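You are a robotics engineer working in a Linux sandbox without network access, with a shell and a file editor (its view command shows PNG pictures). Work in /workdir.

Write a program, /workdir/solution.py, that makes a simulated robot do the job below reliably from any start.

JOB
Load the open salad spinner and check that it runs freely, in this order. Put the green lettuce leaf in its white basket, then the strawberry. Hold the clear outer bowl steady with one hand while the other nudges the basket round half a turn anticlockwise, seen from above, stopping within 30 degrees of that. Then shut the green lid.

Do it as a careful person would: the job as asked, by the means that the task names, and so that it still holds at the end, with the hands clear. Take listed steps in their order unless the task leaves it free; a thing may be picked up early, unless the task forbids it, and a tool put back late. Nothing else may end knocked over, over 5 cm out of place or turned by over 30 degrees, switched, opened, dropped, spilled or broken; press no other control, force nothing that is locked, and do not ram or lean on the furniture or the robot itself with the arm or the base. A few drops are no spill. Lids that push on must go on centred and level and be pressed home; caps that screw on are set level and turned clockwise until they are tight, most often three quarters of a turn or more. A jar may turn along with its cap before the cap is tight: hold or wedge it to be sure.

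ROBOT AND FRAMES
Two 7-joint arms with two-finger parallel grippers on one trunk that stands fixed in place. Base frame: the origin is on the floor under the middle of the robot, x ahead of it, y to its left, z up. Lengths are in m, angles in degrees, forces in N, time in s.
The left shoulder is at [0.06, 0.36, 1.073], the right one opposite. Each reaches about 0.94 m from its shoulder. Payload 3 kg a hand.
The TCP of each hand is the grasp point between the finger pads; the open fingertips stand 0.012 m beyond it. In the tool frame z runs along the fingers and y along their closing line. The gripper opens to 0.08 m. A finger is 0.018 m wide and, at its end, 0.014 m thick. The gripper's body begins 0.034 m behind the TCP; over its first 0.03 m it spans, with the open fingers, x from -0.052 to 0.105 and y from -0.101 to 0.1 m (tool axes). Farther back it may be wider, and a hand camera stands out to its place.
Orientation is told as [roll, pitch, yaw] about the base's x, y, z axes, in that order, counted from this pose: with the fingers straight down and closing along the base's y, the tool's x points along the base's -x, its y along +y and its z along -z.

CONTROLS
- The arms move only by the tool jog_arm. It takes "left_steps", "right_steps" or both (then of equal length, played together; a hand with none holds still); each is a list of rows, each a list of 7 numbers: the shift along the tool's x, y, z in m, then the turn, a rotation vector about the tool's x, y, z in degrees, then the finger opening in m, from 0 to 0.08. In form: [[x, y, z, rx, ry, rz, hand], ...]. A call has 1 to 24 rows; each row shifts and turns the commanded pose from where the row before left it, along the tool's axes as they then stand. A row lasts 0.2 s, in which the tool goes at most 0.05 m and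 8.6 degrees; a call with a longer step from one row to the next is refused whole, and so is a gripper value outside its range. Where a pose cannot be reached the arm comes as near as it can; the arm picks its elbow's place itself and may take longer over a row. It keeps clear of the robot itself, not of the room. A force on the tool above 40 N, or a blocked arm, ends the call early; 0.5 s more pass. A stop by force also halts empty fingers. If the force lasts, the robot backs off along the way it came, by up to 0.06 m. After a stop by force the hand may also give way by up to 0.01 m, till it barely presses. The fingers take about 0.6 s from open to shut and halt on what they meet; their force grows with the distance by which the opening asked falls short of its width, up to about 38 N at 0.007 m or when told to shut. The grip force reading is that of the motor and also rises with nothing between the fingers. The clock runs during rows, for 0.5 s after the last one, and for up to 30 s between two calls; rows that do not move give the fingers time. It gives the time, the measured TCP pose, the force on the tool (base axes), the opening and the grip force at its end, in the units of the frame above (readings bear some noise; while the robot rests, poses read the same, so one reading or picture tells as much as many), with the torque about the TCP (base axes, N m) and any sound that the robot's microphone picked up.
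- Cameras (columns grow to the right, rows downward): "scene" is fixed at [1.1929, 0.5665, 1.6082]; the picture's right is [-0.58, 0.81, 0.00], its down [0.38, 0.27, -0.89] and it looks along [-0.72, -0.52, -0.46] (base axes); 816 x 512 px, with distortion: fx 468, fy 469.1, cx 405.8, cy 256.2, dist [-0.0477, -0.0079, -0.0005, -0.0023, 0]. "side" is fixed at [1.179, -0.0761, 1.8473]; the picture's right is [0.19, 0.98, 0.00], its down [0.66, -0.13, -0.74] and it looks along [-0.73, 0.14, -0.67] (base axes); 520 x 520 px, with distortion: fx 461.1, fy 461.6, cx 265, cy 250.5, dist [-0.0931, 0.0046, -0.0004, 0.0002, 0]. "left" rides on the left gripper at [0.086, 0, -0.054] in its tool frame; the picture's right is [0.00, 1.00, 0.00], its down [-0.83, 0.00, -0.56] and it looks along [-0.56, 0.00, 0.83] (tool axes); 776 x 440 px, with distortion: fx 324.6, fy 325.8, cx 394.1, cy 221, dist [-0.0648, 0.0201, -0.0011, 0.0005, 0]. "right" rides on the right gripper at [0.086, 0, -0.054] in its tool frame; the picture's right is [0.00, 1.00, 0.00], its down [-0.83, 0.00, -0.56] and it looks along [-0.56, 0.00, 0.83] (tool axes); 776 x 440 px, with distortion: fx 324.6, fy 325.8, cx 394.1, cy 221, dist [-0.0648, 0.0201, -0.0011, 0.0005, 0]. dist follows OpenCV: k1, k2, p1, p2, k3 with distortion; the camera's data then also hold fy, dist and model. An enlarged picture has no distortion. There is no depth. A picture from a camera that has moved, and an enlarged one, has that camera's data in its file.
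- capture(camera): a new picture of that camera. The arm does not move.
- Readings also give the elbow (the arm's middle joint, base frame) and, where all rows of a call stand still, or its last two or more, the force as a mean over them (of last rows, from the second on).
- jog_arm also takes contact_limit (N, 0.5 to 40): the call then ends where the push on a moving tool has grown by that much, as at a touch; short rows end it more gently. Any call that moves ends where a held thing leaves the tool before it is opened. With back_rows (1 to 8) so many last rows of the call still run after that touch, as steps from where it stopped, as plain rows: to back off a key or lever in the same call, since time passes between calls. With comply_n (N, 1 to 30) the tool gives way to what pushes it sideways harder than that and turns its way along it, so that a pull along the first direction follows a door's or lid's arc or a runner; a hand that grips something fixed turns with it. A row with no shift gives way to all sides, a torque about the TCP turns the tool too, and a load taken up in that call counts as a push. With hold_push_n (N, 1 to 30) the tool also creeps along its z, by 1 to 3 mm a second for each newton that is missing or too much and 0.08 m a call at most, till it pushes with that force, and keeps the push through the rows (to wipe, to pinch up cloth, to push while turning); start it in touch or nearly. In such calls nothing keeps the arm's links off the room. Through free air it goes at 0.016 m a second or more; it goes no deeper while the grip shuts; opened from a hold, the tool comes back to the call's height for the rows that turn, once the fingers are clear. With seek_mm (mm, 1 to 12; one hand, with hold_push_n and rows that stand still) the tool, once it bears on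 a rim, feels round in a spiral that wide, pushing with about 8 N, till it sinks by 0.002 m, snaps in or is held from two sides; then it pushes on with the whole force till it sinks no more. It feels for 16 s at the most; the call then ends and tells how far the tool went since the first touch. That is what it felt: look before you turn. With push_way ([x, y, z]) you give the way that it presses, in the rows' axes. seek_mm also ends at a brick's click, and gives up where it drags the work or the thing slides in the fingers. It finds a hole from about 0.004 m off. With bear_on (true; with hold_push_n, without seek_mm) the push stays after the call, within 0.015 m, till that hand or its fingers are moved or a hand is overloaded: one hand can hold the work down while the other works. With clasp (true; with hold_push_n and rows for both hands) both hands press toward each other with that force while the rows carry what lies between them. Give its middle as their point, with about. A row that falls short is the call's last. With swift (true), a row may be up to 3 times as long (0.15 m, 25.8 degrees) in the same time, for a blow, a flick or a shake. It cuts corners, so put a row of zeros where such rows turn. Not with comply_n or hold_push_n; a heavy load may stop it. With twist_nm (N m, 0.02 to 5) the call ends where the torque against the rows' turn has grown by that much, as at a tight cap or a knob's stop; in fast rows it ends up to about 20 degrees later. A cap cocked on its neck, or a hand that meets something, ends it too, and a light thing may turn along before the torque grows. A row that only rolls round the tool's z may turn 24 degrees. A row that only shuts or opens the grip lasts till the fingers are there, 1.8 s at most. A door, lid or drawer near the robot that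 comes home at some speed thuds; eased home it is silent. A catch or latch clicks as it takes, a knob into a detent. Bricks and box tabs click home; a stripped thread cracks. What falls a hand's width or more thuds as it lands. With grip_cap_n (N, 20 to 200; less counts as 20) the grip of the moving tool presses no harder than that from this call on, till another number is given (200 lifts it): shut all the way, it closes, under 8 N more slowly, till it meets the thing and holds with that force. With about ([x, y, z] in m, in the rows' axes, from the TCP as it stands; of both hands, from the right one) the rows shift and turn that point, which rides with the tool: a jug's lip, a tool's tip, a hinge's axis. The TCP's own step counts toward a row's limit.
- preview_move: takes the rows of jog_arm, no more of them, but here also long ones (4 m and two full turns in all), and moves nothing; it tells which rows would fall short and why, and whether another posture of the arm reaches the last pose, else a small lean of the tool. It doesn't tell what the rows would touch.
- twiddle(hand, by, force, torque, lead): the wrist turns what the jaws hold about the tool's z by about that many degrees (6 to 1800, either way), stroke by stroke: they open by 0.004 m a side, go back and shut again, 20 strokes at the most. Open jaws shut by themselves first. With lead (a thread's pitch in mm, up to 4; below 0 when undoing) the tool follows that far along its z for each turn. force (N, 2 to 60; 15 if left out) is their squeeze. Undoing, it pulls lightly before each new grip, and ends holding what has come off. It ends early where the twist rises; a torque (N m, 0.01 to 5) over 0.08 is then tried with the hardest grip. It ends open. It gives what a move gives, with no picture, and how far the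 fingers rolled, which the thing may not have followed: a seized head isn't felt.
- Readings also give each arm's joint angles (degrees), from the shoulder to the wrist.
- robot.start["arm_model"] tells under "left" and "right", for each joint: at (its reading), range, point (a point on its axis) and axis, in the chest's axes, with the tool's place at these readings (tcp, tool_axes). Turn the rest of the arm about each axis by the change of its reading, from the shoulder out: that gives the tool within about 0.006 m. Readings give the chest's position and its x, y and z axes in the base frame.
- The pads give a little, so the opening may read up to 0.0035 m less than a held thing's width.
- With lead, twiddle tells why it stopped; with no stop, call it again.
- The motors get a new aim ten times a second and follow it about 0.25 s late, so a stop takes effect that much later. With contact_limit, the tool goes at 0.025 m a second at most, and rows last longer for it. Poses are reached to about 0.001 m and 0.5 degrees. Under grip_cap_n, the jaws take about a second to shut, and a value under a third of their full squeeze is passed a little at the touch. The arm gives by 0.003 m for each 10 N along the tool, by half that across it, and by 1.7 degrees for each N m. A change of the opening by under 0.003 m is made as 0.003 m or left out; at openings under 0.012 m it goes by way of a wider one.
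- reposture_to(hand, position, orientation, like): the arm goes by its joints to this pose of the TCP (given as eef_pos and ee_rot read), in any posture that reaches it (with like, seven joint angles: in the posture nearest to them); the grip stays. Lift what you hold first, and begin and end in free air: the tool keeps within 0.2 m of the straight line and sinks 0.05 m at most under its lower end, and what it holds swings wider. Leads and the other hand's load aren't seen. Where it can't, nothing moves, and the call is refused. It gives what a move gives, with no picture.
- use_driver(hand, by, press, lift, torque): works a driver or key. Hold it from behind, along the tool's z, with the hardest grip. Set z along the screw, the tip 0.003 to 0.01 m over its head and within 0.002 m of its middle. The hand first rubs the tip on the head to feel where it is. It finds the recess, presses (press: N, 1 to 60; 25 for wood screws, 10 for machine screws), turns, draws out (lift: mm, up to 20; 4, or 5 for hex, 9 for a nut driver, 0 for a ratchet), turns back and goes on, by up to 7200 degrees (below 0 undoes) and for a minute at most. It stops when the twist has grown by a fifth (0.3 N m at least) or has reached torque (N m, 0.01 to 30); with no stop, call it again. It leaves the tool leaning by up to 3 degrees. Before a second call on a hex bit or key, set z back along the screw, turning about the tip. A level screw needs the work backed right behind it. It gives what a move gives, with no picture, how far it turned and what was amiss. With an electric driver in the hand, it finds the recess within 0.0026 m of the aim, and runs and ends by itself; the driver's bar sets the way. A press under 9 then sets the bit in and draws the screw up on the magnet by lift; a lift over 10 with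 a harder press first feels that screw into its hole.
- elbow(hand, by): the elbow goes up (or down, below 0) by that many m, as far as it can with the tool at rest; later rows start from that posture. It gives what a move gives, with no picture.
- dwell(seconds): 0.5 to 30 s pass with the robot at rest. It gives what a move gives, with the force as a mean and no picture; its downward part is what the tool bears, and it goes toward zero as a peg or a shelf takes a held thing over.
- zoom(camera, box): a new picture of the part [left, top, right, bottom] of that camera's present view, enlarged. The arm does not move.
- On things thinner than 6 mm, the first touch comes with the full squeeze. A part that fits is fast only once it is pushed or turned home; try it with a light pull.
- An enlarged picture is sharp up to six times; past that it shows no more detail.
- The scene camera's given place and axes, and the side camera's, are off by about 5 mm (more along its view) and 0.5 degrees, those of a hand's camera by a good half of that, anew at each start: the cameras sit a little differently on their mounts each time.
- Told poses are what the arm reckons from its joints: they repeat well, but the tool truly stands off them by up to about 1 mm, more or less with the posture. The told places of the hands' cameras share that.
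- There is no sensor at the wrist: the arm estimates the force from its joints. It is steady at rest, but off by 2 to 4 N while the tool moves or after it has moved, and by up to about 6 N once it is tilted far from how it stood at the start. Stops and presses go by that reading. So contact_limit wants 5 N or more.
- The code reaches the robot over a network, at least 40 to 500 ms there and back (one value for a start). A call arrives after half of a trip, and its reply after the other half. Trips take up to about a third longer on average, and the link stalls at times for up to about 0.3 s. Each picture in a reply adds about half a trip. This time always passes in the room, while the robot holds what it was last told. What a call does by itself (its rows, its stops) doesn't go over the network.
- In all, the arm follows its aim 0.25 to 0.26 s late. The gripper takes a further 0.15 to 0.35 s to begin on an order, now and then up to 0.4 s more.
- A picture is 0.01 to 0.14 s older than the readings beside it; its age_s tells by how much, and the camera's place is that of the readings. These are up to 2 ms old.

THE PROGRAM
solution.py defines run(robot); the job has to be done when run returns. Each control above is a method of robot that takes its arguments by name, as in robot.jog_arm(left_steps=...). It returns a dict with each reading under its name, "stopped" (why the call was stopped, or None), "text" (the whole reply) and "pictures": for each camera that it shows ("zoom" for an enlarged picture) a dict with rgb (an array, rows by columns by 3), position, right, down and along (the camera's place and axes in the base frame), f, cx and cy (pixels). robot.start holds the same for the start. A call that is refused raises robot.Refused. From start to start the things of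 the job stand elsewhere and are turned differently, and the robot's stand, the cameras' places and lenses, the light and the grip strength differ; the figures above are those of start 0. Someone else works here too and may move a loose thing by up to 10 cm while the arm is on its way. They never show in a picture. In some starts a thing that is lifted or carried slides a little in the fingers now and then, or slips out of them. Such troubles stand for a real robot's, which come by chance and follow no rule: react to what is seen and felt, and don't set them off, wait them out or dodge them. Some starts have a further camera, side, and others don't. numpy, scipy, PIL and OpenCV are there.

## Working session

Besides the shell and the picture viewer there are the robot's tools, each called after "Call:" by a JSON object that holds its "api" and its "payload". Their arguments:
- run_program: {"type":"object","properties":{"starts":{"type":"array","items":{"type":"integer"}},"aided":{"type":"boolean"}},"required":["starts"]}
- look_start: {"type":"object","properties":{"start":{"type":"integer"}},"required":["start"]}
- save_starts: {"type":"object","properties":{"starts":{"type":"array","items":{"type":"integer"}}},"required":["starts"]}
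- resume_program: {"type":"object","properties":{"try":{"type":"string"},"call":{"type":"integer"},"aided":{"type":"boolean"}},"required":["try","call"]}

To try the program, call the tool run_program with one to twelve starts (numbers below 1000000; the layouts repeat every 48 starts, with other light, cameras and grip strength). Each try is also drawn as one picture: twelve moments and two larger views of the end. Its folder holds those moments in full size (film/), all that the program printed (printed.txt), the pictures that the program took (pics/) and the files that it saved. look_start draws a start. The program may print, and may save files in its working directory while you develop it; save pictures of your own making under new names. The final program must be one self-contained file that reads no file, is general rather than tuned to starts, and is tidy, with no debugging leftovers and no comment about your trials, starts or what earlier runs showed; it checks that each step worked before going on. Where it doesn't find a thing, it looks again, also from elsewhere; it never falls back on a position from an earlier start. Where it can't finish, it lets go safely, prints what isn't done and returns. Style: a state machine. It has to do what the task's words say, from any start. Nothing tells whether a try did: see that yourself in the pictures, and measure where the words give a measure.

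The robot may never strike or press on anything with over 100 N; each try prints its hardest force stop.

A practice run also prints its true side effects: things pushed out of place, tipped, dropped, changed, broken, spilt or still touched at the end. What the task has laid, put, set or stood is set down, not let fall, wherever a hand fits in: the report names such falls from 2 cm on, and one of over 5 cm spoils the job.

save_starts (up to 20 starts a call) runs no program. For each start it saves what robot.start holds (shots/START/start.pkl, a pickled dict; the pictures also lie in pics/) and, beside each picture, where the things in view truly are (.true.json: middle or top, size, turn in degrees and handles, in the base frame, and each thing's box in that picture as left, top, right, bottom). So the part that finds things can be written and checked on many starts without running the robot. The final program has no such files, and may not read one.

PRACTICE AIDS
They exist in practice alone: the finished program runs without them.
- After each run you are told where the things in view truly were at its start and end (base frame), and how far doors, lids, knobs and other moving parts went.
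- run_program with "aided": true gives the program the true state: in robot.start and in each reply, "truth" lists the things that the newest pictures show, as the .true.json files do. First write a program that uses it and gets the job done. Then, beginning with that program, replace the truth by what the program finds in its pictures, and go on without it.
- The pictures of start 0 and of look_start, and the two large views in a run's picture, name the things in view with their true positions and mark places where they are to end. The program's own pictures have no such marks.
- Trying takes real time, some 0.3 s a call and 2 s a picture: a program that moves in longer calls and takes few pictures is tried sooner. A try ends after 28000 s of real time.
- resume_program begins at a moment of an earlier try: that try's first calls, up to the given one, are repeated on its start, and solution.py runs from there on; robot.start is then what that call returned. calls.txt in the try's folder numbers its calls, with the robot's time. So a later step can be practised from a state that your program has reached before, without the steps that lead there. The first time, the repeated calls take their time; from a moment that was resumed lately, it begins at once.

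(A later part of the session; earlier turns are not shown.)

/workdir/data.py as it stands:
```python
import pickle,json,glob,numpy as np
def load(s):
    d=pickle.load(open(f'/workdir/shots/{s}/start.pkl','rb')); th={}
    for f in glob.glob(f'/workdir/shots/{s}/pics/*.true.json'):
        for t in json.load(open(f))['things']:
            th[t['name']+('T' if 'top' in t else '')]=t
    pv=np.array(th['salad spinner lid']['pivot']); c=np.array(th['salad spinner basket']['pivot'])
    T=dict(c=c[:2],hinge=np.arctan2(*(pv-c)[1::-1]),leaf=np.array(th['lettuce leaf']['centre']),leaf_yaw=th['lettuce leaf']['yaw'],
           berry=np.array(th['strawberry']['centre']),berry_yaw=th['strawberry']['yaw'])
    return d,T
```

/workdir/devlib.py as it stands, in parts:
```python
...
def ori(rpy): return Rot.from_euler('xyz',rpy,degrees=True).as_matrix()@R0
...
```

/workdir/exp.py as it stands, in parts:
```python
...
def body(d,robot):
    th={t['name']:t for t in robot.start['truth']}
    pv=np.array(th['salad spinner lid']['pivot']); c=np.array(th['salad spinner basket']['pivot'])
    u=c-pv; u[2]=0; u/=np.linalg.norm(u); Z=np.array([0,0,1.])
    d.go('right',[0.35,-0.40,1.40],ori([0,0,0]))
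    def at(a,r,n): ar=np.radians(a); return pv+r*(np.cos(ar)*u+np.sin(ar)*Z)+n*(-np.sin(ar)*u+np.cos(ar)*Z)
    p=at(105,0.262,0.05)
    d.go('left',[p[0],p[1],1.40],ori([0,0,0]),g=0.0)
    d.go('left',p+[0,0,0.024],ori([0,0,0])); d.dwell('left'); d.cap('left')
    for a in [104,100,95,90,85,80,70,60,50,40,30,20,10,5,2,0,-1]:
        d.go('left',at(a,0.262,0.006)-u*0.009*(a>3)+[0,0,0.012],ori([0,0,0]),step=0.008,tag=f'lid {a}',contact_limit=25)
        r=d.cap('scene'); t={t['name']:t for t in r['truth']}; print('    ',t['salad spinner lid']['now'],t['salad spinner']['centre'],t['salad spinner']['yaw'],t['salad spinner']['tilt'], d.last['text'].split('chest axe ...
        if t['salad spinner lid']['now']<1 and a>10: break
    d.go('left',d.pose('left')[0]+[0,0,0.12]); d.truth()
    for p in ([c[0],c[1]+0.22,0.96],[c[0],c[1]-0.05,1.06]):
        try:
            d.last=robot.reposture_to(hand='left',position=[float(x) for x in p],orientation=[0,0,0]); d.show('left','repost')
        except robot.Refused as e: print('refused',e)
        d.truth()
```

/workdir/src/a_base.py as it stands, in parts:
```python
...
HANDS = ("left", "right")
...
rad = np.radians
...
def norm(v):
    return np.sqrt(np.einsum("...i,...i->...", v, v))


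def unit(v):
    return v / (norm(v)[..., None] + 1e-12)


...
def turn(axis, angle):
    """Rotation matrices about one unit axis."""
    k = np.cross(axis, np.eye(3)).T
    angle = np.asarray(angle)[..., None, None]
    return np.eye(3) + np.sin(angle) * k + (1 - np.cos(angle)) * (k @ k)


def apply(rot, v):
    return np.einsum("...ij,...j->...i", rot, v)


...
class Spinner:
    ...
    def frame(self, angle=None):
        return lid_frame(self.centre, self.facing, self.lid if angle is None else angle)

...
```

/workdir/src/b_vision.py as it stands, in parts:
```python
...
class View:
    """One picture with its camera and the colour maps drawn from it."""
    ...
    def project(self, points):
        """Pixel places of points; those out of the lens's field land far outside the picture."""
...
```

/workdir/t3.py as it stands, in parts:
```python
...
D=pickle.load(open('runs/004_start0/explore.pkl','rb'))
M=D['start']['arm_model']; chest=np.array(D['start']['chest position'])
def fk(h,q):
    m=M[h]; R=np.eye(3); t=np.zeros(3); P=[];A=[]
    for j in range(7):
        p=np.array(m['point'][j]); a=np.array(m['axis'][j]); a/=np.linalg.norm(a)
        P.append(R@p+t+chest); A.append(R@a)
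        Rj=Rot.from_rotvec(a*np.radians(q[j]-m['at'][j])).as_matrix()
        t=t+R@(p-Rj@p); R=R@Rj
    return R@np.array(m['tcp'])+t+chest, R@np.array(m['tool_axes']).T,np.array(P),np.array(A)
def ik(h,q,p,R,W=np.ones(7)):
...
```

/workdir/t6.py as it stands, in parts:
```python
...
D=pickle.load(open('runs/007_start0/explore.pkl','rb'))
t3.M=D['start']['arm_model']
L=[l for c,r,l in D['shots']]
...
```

View /workdir/tmp/top.png

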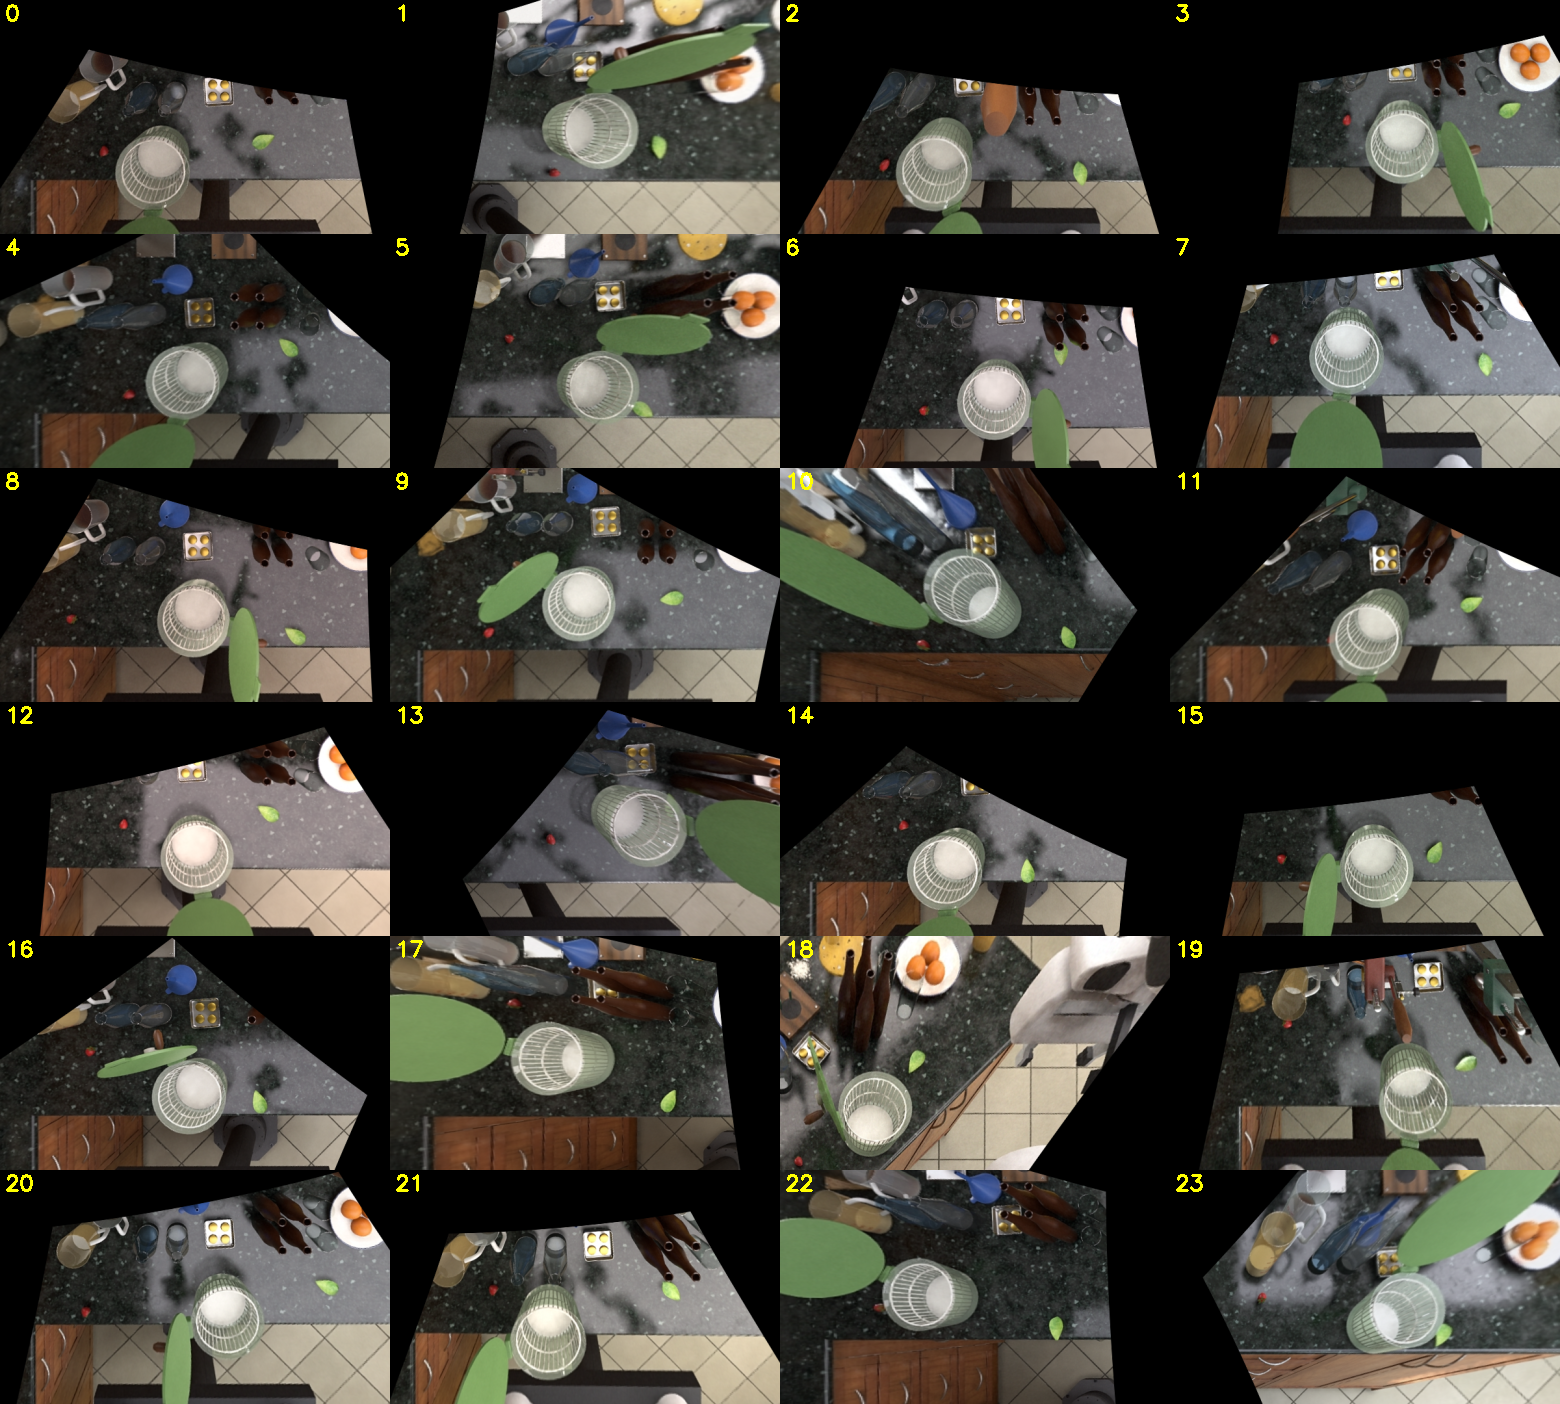

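```bash
cd /workdir; cat > src/c_arm.py <<'E'


# ---------------------------------------------------------------- the arms and what is round them

def beads(*strings):
    """Spheres (x, y, z, radius) set along lines, each given as (from, to, radius, count)."""
    return np.vstack([np.c_[np.linspace(a, b, count), np.full(count, r)] for a, b, r, count in strings])


def mirrored(spheres, signs):
    return np.r_[spheres, spheres * (*signs, 1)]


# The links behind joints 3 to 6, from the shoulder, with the arm straight up.
LINKS = {2: beads(((0, 0, 0.14), (0, 0, 0.22), 0.065, 2), ((0.05, 0.04, 0.28), (0.083, 0.055, 0.316), 0.062, 2)),
         3: beads(((0.083, -0.055, 0.316), (0.03, -0.025, 0.38), 0.062, 2), ((0, 0, 0.42), (0, 0, 0.48), 0.062, 2)),
         4: beads(((0, 0.025, 0.53), (0, 0.07, 0.57), 0.045, 2), ((0, 0.085, 0.61), (0, 0.09, 0.65), 0.036, 2),
                  ((0, 0.075, 0.70), (0, 0.03, 0.70), 0.056, 2)),
         5: beads(((0, -0.005, 0.70), (-0.045, 0, 0.70), 0.052, 2), ((-0.088, 0, 0.665), (-0.088, 0, 0.715), 0.052, 2))}
# The gripper without its fingers, in the tool frame.
PALM = np.r_[
    beads(((0, -0.084, -0.052), (0, 0.084, -0.052), 0.018, 13), ((0, -0.068, -0.09), (0, 0.068, -0.09), 0.03, 5),
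          ((-0.036, 0, -0.061), (-0.036, 0, -0.072), 0.018, 2), ((0.045, 0, -0.098), (0.07, 0, -0.086), 0.016, 2),
          ((0.092, 0, -0.068), (0.092, 0, -0.068), 0.022, 1), ((0, 0, -0.125), (0, 0, -0.155), 0.048, 2)),
    mirrored(beads(((0, 0.084, -0.068), (0, 0.084, -0.10), 0.0185, 3),
                   ((-0.011, 0.094, -0.042), (0.011, 0.094, -0.042), 0.006, 2),
                   ((-0.048, 0.012, -0.05), (-0.048, 0.012, -0.05), 0.005, 1),
                   ((0, 0.06, -0.135), (0, 0.06, -0.135), 0.034, 1)), (1, -1, 1))]
FINGER = beads(((0, 0.007, 0.003), (0, 0.008, -0.009), 0.009, 2), ((0, 0.013, -0.024), (0, 0.013, -0.024), 0.013, 1))
ROOMY_RANGES = rad([[-120, 120], [-85, 92], [-150, 150], [34, 165], [-155, 155], [-25, 170], [-200, 110]])


class Arm:
    """One arm's kinematics, for many postures at once."""

    def __init__(self, hand, start):
        model = start["arm_model"][hand]
        chest, axes = np.array(start["chest position"]), np.array(start["chest axes"])
        self.hand, self.side = hand, 1 if hand == "left" else -1
        self.points, self.axes = chest + np.array(model["point"]) @ axes, unit(np.array(model["axis"]) @ axes)
        rots, shifts = self.frames(-rad(model["at"]))
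        self.tcp = rots[6] @ (chest + np.array(model["tcp"]) @ axes) + shifts[6]
        self.tool = rots[6] @ (np.array(model["tool_axes"]) @ axes).T
        self.points, self.axes = apply(rots, self.points) + shifts, apply(rots, self.axes)
        self.shoulder = self.points[0]
        self.links = {joint: spheres + (*self.shoulder, 0) for joint, spheres in LINKS.items()}
        self.radii = np.concatenate([spheres[:, 3] for spheres in LINKS.values()])
        self.senses = np.sign(self.axes.sum(1))
        self.low, self.high = np.clip(ROOMY_RANGES.T, *rad(model["range"]).T)

    def frames(self, q):
        """The rotations and shifts that take each link from the straight arm to these postures."""
        rots, shifts = [np.eye(3)], [np.zeros(3)]
        for joint in range(7):
            rots.append(rots[-1] @ turn(self.axes[joint], q[..., joint]))
            shifts.append(shifts[-1] + (rots[-2] - rots[-1]) @ self.points[joint])
        return np.stack(rots[1:], -3), np.stack(shifts[1:], -2)

    def pose(self, q, frames=None):
        rots, shifts = frames or self.frames(q)
        return rots[..., 6, :, :] @ self.tcp + shifts[..., 6, :], rots[..., 6, :, :] @ self.tool

    def reach(self, q, position, rot, steps, free=False):
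        """Move postures to poses by the least joint motion.  Gives them, and by how much they miss."""
        for step in range(steps + 1):
            rots, shifts = self.frames(q)
            tcp, tool = self.pose(q, (rots, shifts))
            swing = np.cross(tool, rot, axis=-2).sum(-1) / 2
            angle = np.arctan2(norm(swing), ((tool * rot).sum((-1, -2)) - 1) / 2)
            error = np.concatenate([position - tcp, 0.2 * angle[..., None] * unit(swing)], -1)
            if step == steps:
                return q, norm(error)
            axes = apply(rots, self.axes)
            effect = np.concatenate([np.cross(axes, tcp[..., None, :] - apply(rots, self.points) - shifts), 0.2 * axes], -1)
            damping = (1e-5 + 0.05 * norm(error) ** 2)[..., None, None] * np.eye(6)
            change = (effect @ np.linalg.solve(effect.swapaxes(-1, -2) @ effect + damping, error[..., None]))[..., 0]
            q = q + change if free else np.clip(q + change, self.low, self.high)

    def follow(self, q, positions, rots):
        """The postures that jogging through these poses leads to, and the worst miss or overrun of a range."""
        postures, fault = [], 0
        for i in range(positions.shape[-2]):
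            q, miss = self.reach(q, positions[..., i, :], rots[..., i, :, :], 2, free=True)
            postures.append(q)
            fault = np.maximum(fault, miss + 0.1 * np.maximum(self.low - q, q - self.high).max(-1).clip(0))
        return np.stack(postures, -2), fault

    def guesses(self, rng, positions):
        """Postures with the elbow up that point roughly at these places."""
        q = rng.normal(rad([0, 35, 0, 80, 0, 80, -45]), rad([30, 20, 45, 20, 60, 40, 90]), (len(positions), 7))
        way = positions - self.shoulder
        q[:, 0] += self.senses[0] * np.arctan2(way[:, 1], way[:, 0]) - 0.5 * q[:, 2]
        return np.clip(q, self.low, self.high)

    def spheres(self, q, opening):
        """Centres and radii of the spheres round the links, the gripper and the fingers."""
        rots, shifts = self.frames(q)
        tcp, tool = self.pose(q, (rots, shifts))
        links = np.concatenate([s[:, :3] @ rots[..., j, :, :].swapaxes(-1, -2) + shifts[..., j, None, :]
                                for j, s in self.links.items()], -2)
        fingers = mirrored(FINGER + (0, opening / 2, 0, 0), (1, -1, 1))
        return [(links, self.radii)] + [(s[:, :3] @ tool.swapaxes(-1, -2) + tcp[..., None, :], s[:, 3])
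                                        for s in (PALM, fingers)]
E
cat > t12.py <<'E'
import sys,time
exec(open('src/a_base.py').read()+open('src/b_vision.py').read()+open('src/c_arm.py').read())
from data import load
ims=[]
for s,cam in ((0,'scene'),(0,'side'),(18,'scene'),(9,'scene')):
    d,T=load(s); p=d['pictures'][cam]; v=View(p); k=2
    im=cv2.resize(p['rgb'][...,::-1],None,fx=k,fy=k,interpolation=cv2.INTER_CUBIC)
    for h in HANDS:
        a=Arm(h,d); q=rad(d[h+'_joint angles']); print(a.senses,a.pose(q)[0]-d[h+'_eef_pos'],a.tcp-a.shoulder)
        for c,r in a.spheres(q,0.08):
            for uv,rr in zip(v.project(c),r*v.focal[0]/((c-v.position)@v.axes[2])):
                cv2.circle(im,tuple((uv*k).astype(int)),int(rr*k),(0,255,255),1,cv2.LINE_AA)
    ims.append(im[:700,-1040:] if cam=='side' else im[:700,500:1540])
cv2.imwrite('tmp/sph.png',np.vstack([np.hstack(ims[:2]),np.hstack(ims[2:])]))
E
python t12.py
```

```text
[-1.  1. -1.  1. -1.  1. -1.] [-0.00042335 -0.00020428  0.00018623] [-8.78400951e-02 -5.07779113e-05  9.06987148e-01]
[1. 1. 1. 1. 1. 1. 1.] [ 0.00027539 -0.00025553  0.00013075] [-8.80591921e-02  3.82420242e-06  9.07172866e-01]
[-1.  1. -1.  1. -1.  1. -1.] [-0.00042335 -0.00020428  0.00018623] [-8.78400951e-02 -5.07779113e-05  9.06987148e-01]
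[1. 1. 1. 1. 1. 1. 1.] [ 0.00027539 -0.00025553  0.00013075] [-8.80591921e-02  3.82420242e-06  9.07172866e-01]
[-1.  1. -1.  1. -1.  1. -1.] [-2.77033660e-05  2.87135465e-04 -1.51040751e-04] [-8.80059880e-02  9.92543057e-06  9.06953938e-01]
[1. 1. 1. 1. 1. 1. 1.] [ 0.00024358 -0.00036304  0.00020478] [-8.80548144e-02  3.86292724e-05  9.07115327e-01]
[-1.  1. -1.  1. -1.  1. -1.] [2.39970095e-05 4.72226052e-04 1.18575800e-04] [-8.80586794e-02  6.71212880e-05  9.06931990e-01]
[1. 1. 1. 1. 1. 1. 1.] [-0.00023069 -0.00033242  0.00010132] [-8.79067615e-02  1.26634245e-05  9.07177952e-01]
```

View /workdir/tmp/sph.png

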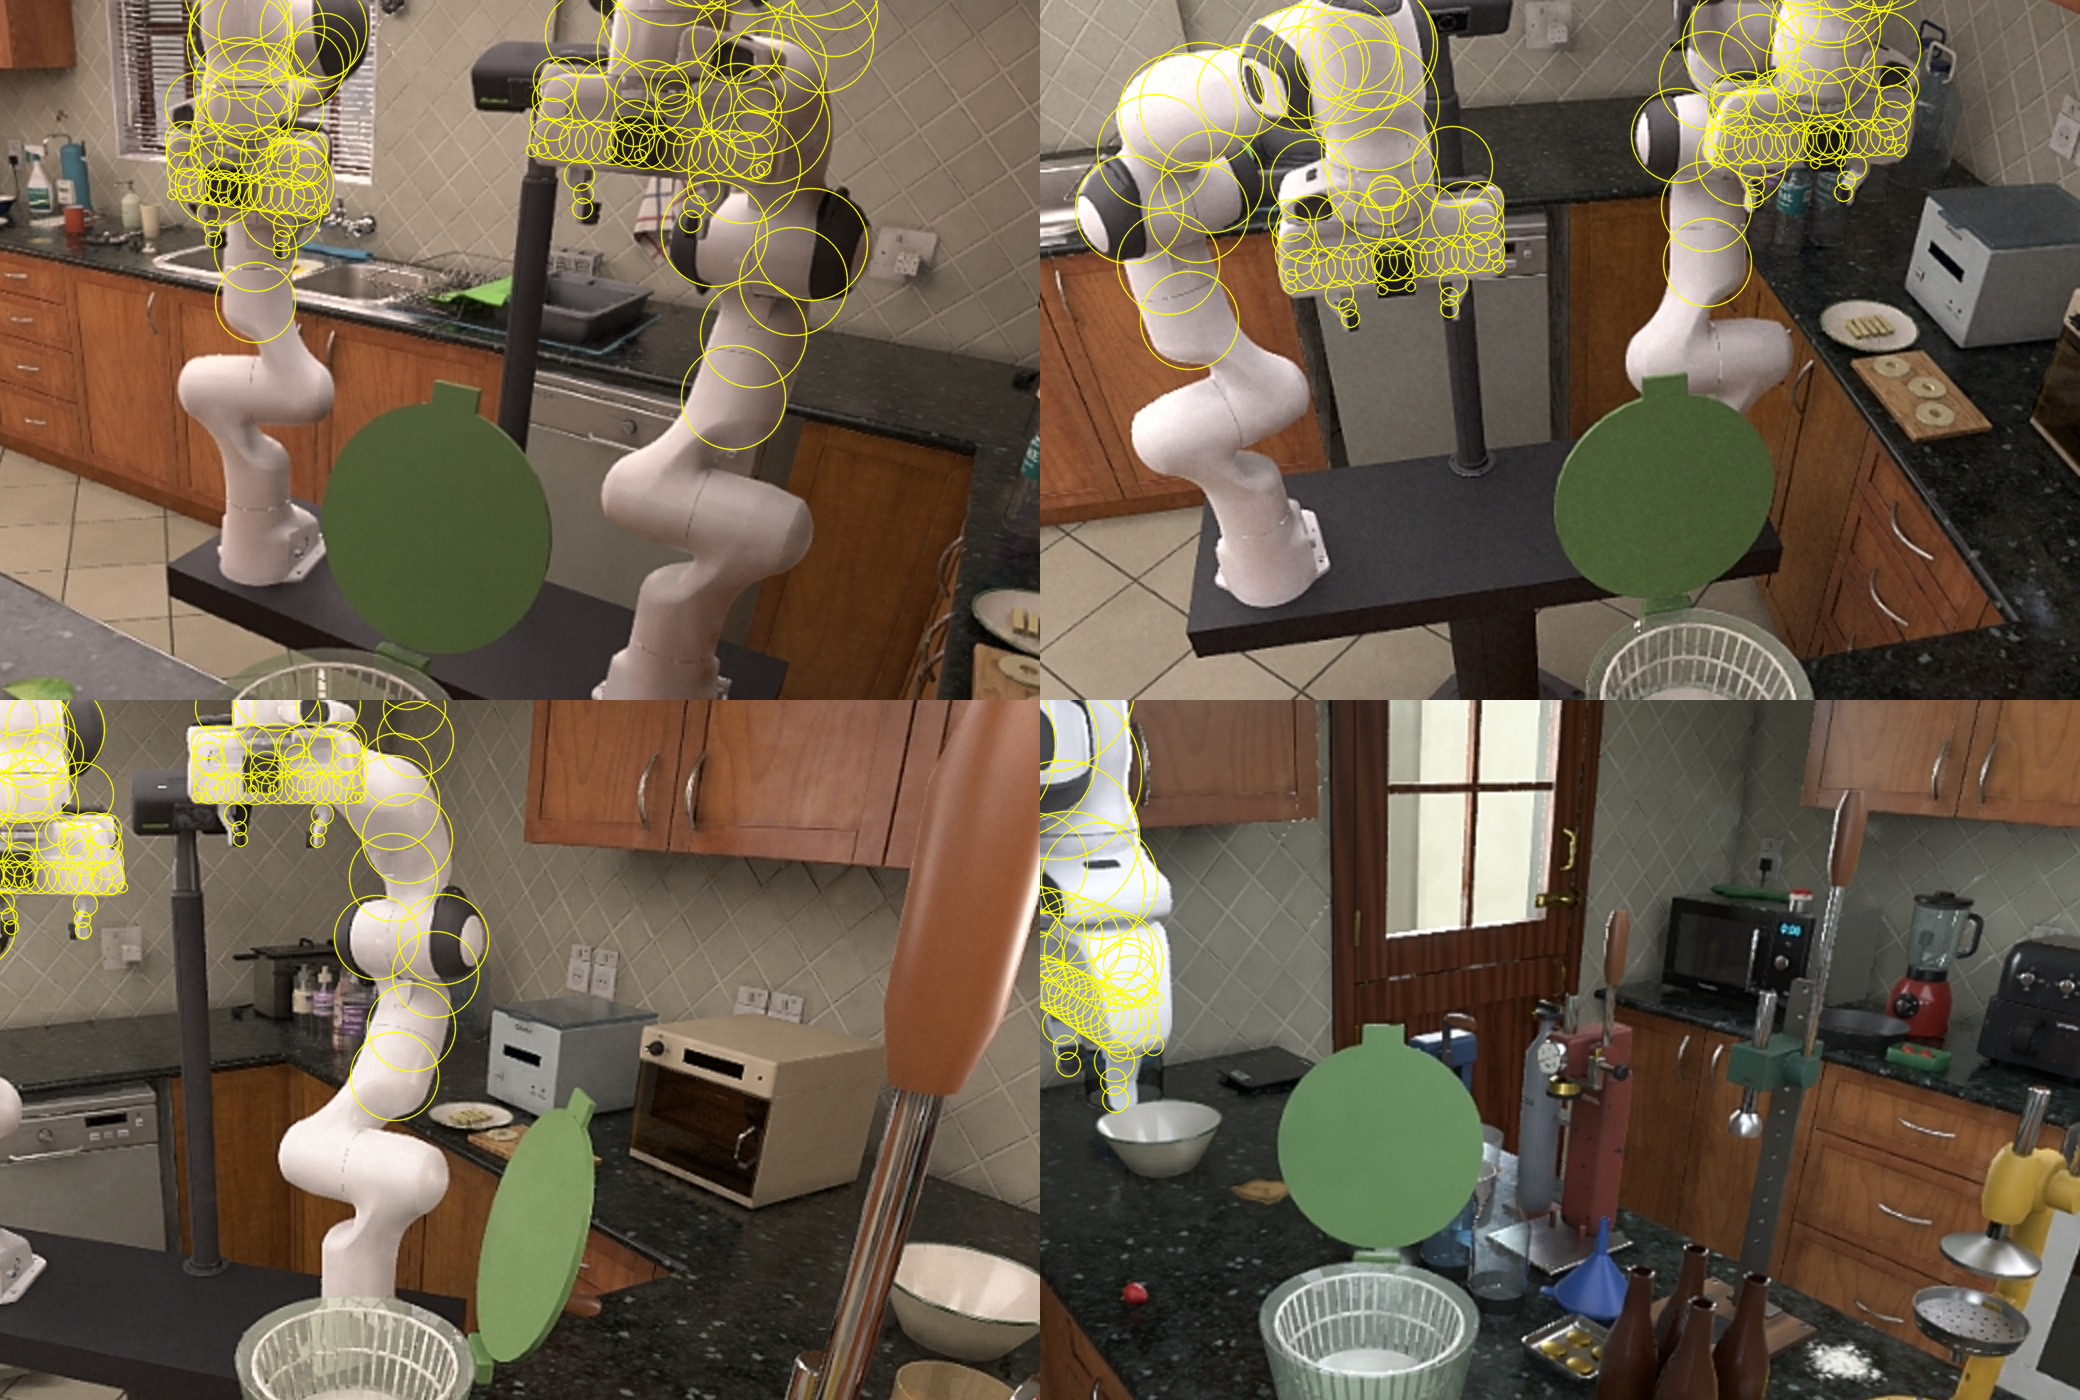

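```bash
cd /workdir; python - <<'E'
from data import load
from devlib import ori
import numpy as np
for s in range(0,24,3):
    d,T=load(s)
    for h in('left','right'):
        p=d['pictures'][h]; R=ori(d[h+'_ee_rot'])
        print(s,h,(R.T@(np.array(p['position'])-d[h+'_eef_pos'])).round(4),(R.T@p['along']).round(3),(R.T@p['right']).round(3),p['f'],p['rgb'].shape,d['chest position'])
E
cat runs/007_start0/calls.txt | head -20; ls runs/007_start0
```

```text
0 left [ 0.0859 -0.0007 -0.0548] [-0.562 -0.     0.827] [-0.001  1.    -0.   ] 324.6 (440, 776, 3) [-0.0, 0.0001, 1.073]
0 right [ 0.0854 -0.0003 -0.0543] [-0.561  0.     0.828] [-0.     1.    -0.001] 324.6 (440, 776, 3) [-0.0, 0.0001, 1.073]
3 left [ 0.0869  0.0004 -0.0549] [-0.562 -0.     0.827] [-0.001  1.    -0.   ] 324.6 (440, 776, 3) [0.0001, 0.0002, 1.0731]
3 right [ 0.0867 -0.     -0.0544] [-0.562 -0.001  0.827] [-0.001  1.     0.001] 324.6 (440, 776, 3) [0.0001, 0.0002, 1.0731]
6 left [ 0.0856  0.0004 -0.055 ] [-0.563  0.001  0.826] [ 0.001  1.    -0.001] 324.6 (440, 776, 3) [0.0002, -0.0002, 1.073]
6 right [ 0.0861  0.0004 -0.0545] [-0.563  0.002  0.826] [ 0.001  1.    -0.002] 324.6 (440, 776, 3) [0.0002, -0.0002, 1.073]
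9 left [ 0.0864  0.0006 -0.0548] [-0.562 -0.001  0.827] [0.001 1.    0.001] 324.6 (440, 776, 3) [0.0001, -0.0001, 1.073]
9 right [ 0.0868  0.0003 -0.0541] [-0.562 -0.001  0.828] [-0.     1.     0.001] 324.6 (440, 776, 3) [0.0001, -0.0001, 1.073]
12 left [ 0.0861  0.0004 -0.0544] [-0.562 -0.001  0.827] [-0.002  1.     0.001] 324.6 (440, 776, 3) [-0.0001, 0.0, 1.0728]
12 right [ 0.0859  0.0003 -0.0544] [-0.561 -0.001  0.828] [-0.001  1.     0.   ] 324.6 (440, 776, 3) [-0.0001, 0.0, 1.0728]
15 left [ 0.0858  0.0006 -0.0549] [-0.56  -0.001  0.828] [-0.001  1.     0.001] 324.6 (440, 776, 3) [-0.0001, -0.0002, 1.0732]
15 right [ 0.0865  0.0009 -0.0544] [-0.559 -0.001  0.829] [-0.002  1.    -0.   ] 324.6 (440, 776, 3) [-0.0001, -0.0002, 1.0732]
18 left [ 0.0857 -0.0006 -0.0551] [-0.562  0.001  0.827] [ 0.001  1.    -0.001] 324.6 (440, 776, 3) [-0.0001, 0.0, 1.0731]
18 right [ 0.0855 -0.0002 -0.054 ] [-0.562  0.002  0.827] [ 0.001  1.    -0.002] 324.6 (440, 776, 3) [-0.0001, 0.0, 1.0731]
21 left [ 0.0861 -0.0007 -0.0543] [-0.561  0.001  0.828] [ 0.001  1.    -0.   ] 324.6 (440, 776, 3) [0.0, -0.0, 1.073]
21 right [ 0.086  -0.0004 -0.0544] [-0.561 -0.001  0.828] [-0.     1.     0.001] 324.6 (440, 776, 3) [0.0, -0.0, 1.073]
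1 2.2 s jog_arm
2 3.7 s jog_arm
3 5.0 s jog_arm
4 6.2 s dwell
5 6.4 s capture
6 8.6 s jog_arm
7 8.8 s capture
8 10.3 s jog_arm
9 10.5 s capture
10 12.2 s jog_arm
11 12.4 s capture
12 14.1 s jog_arm
13 14.3 s capture
14 16.0 s jog_arm
15 16.2 s capture
16 17.9 s jog_arm
17 18.1 s capture
18 20.7 s jog_arm
19 20.9 s capture
20 23.4 s jog_arm
calls.txt
explore.pkl
film
film.png
pics
printed.txt
solution.py
```

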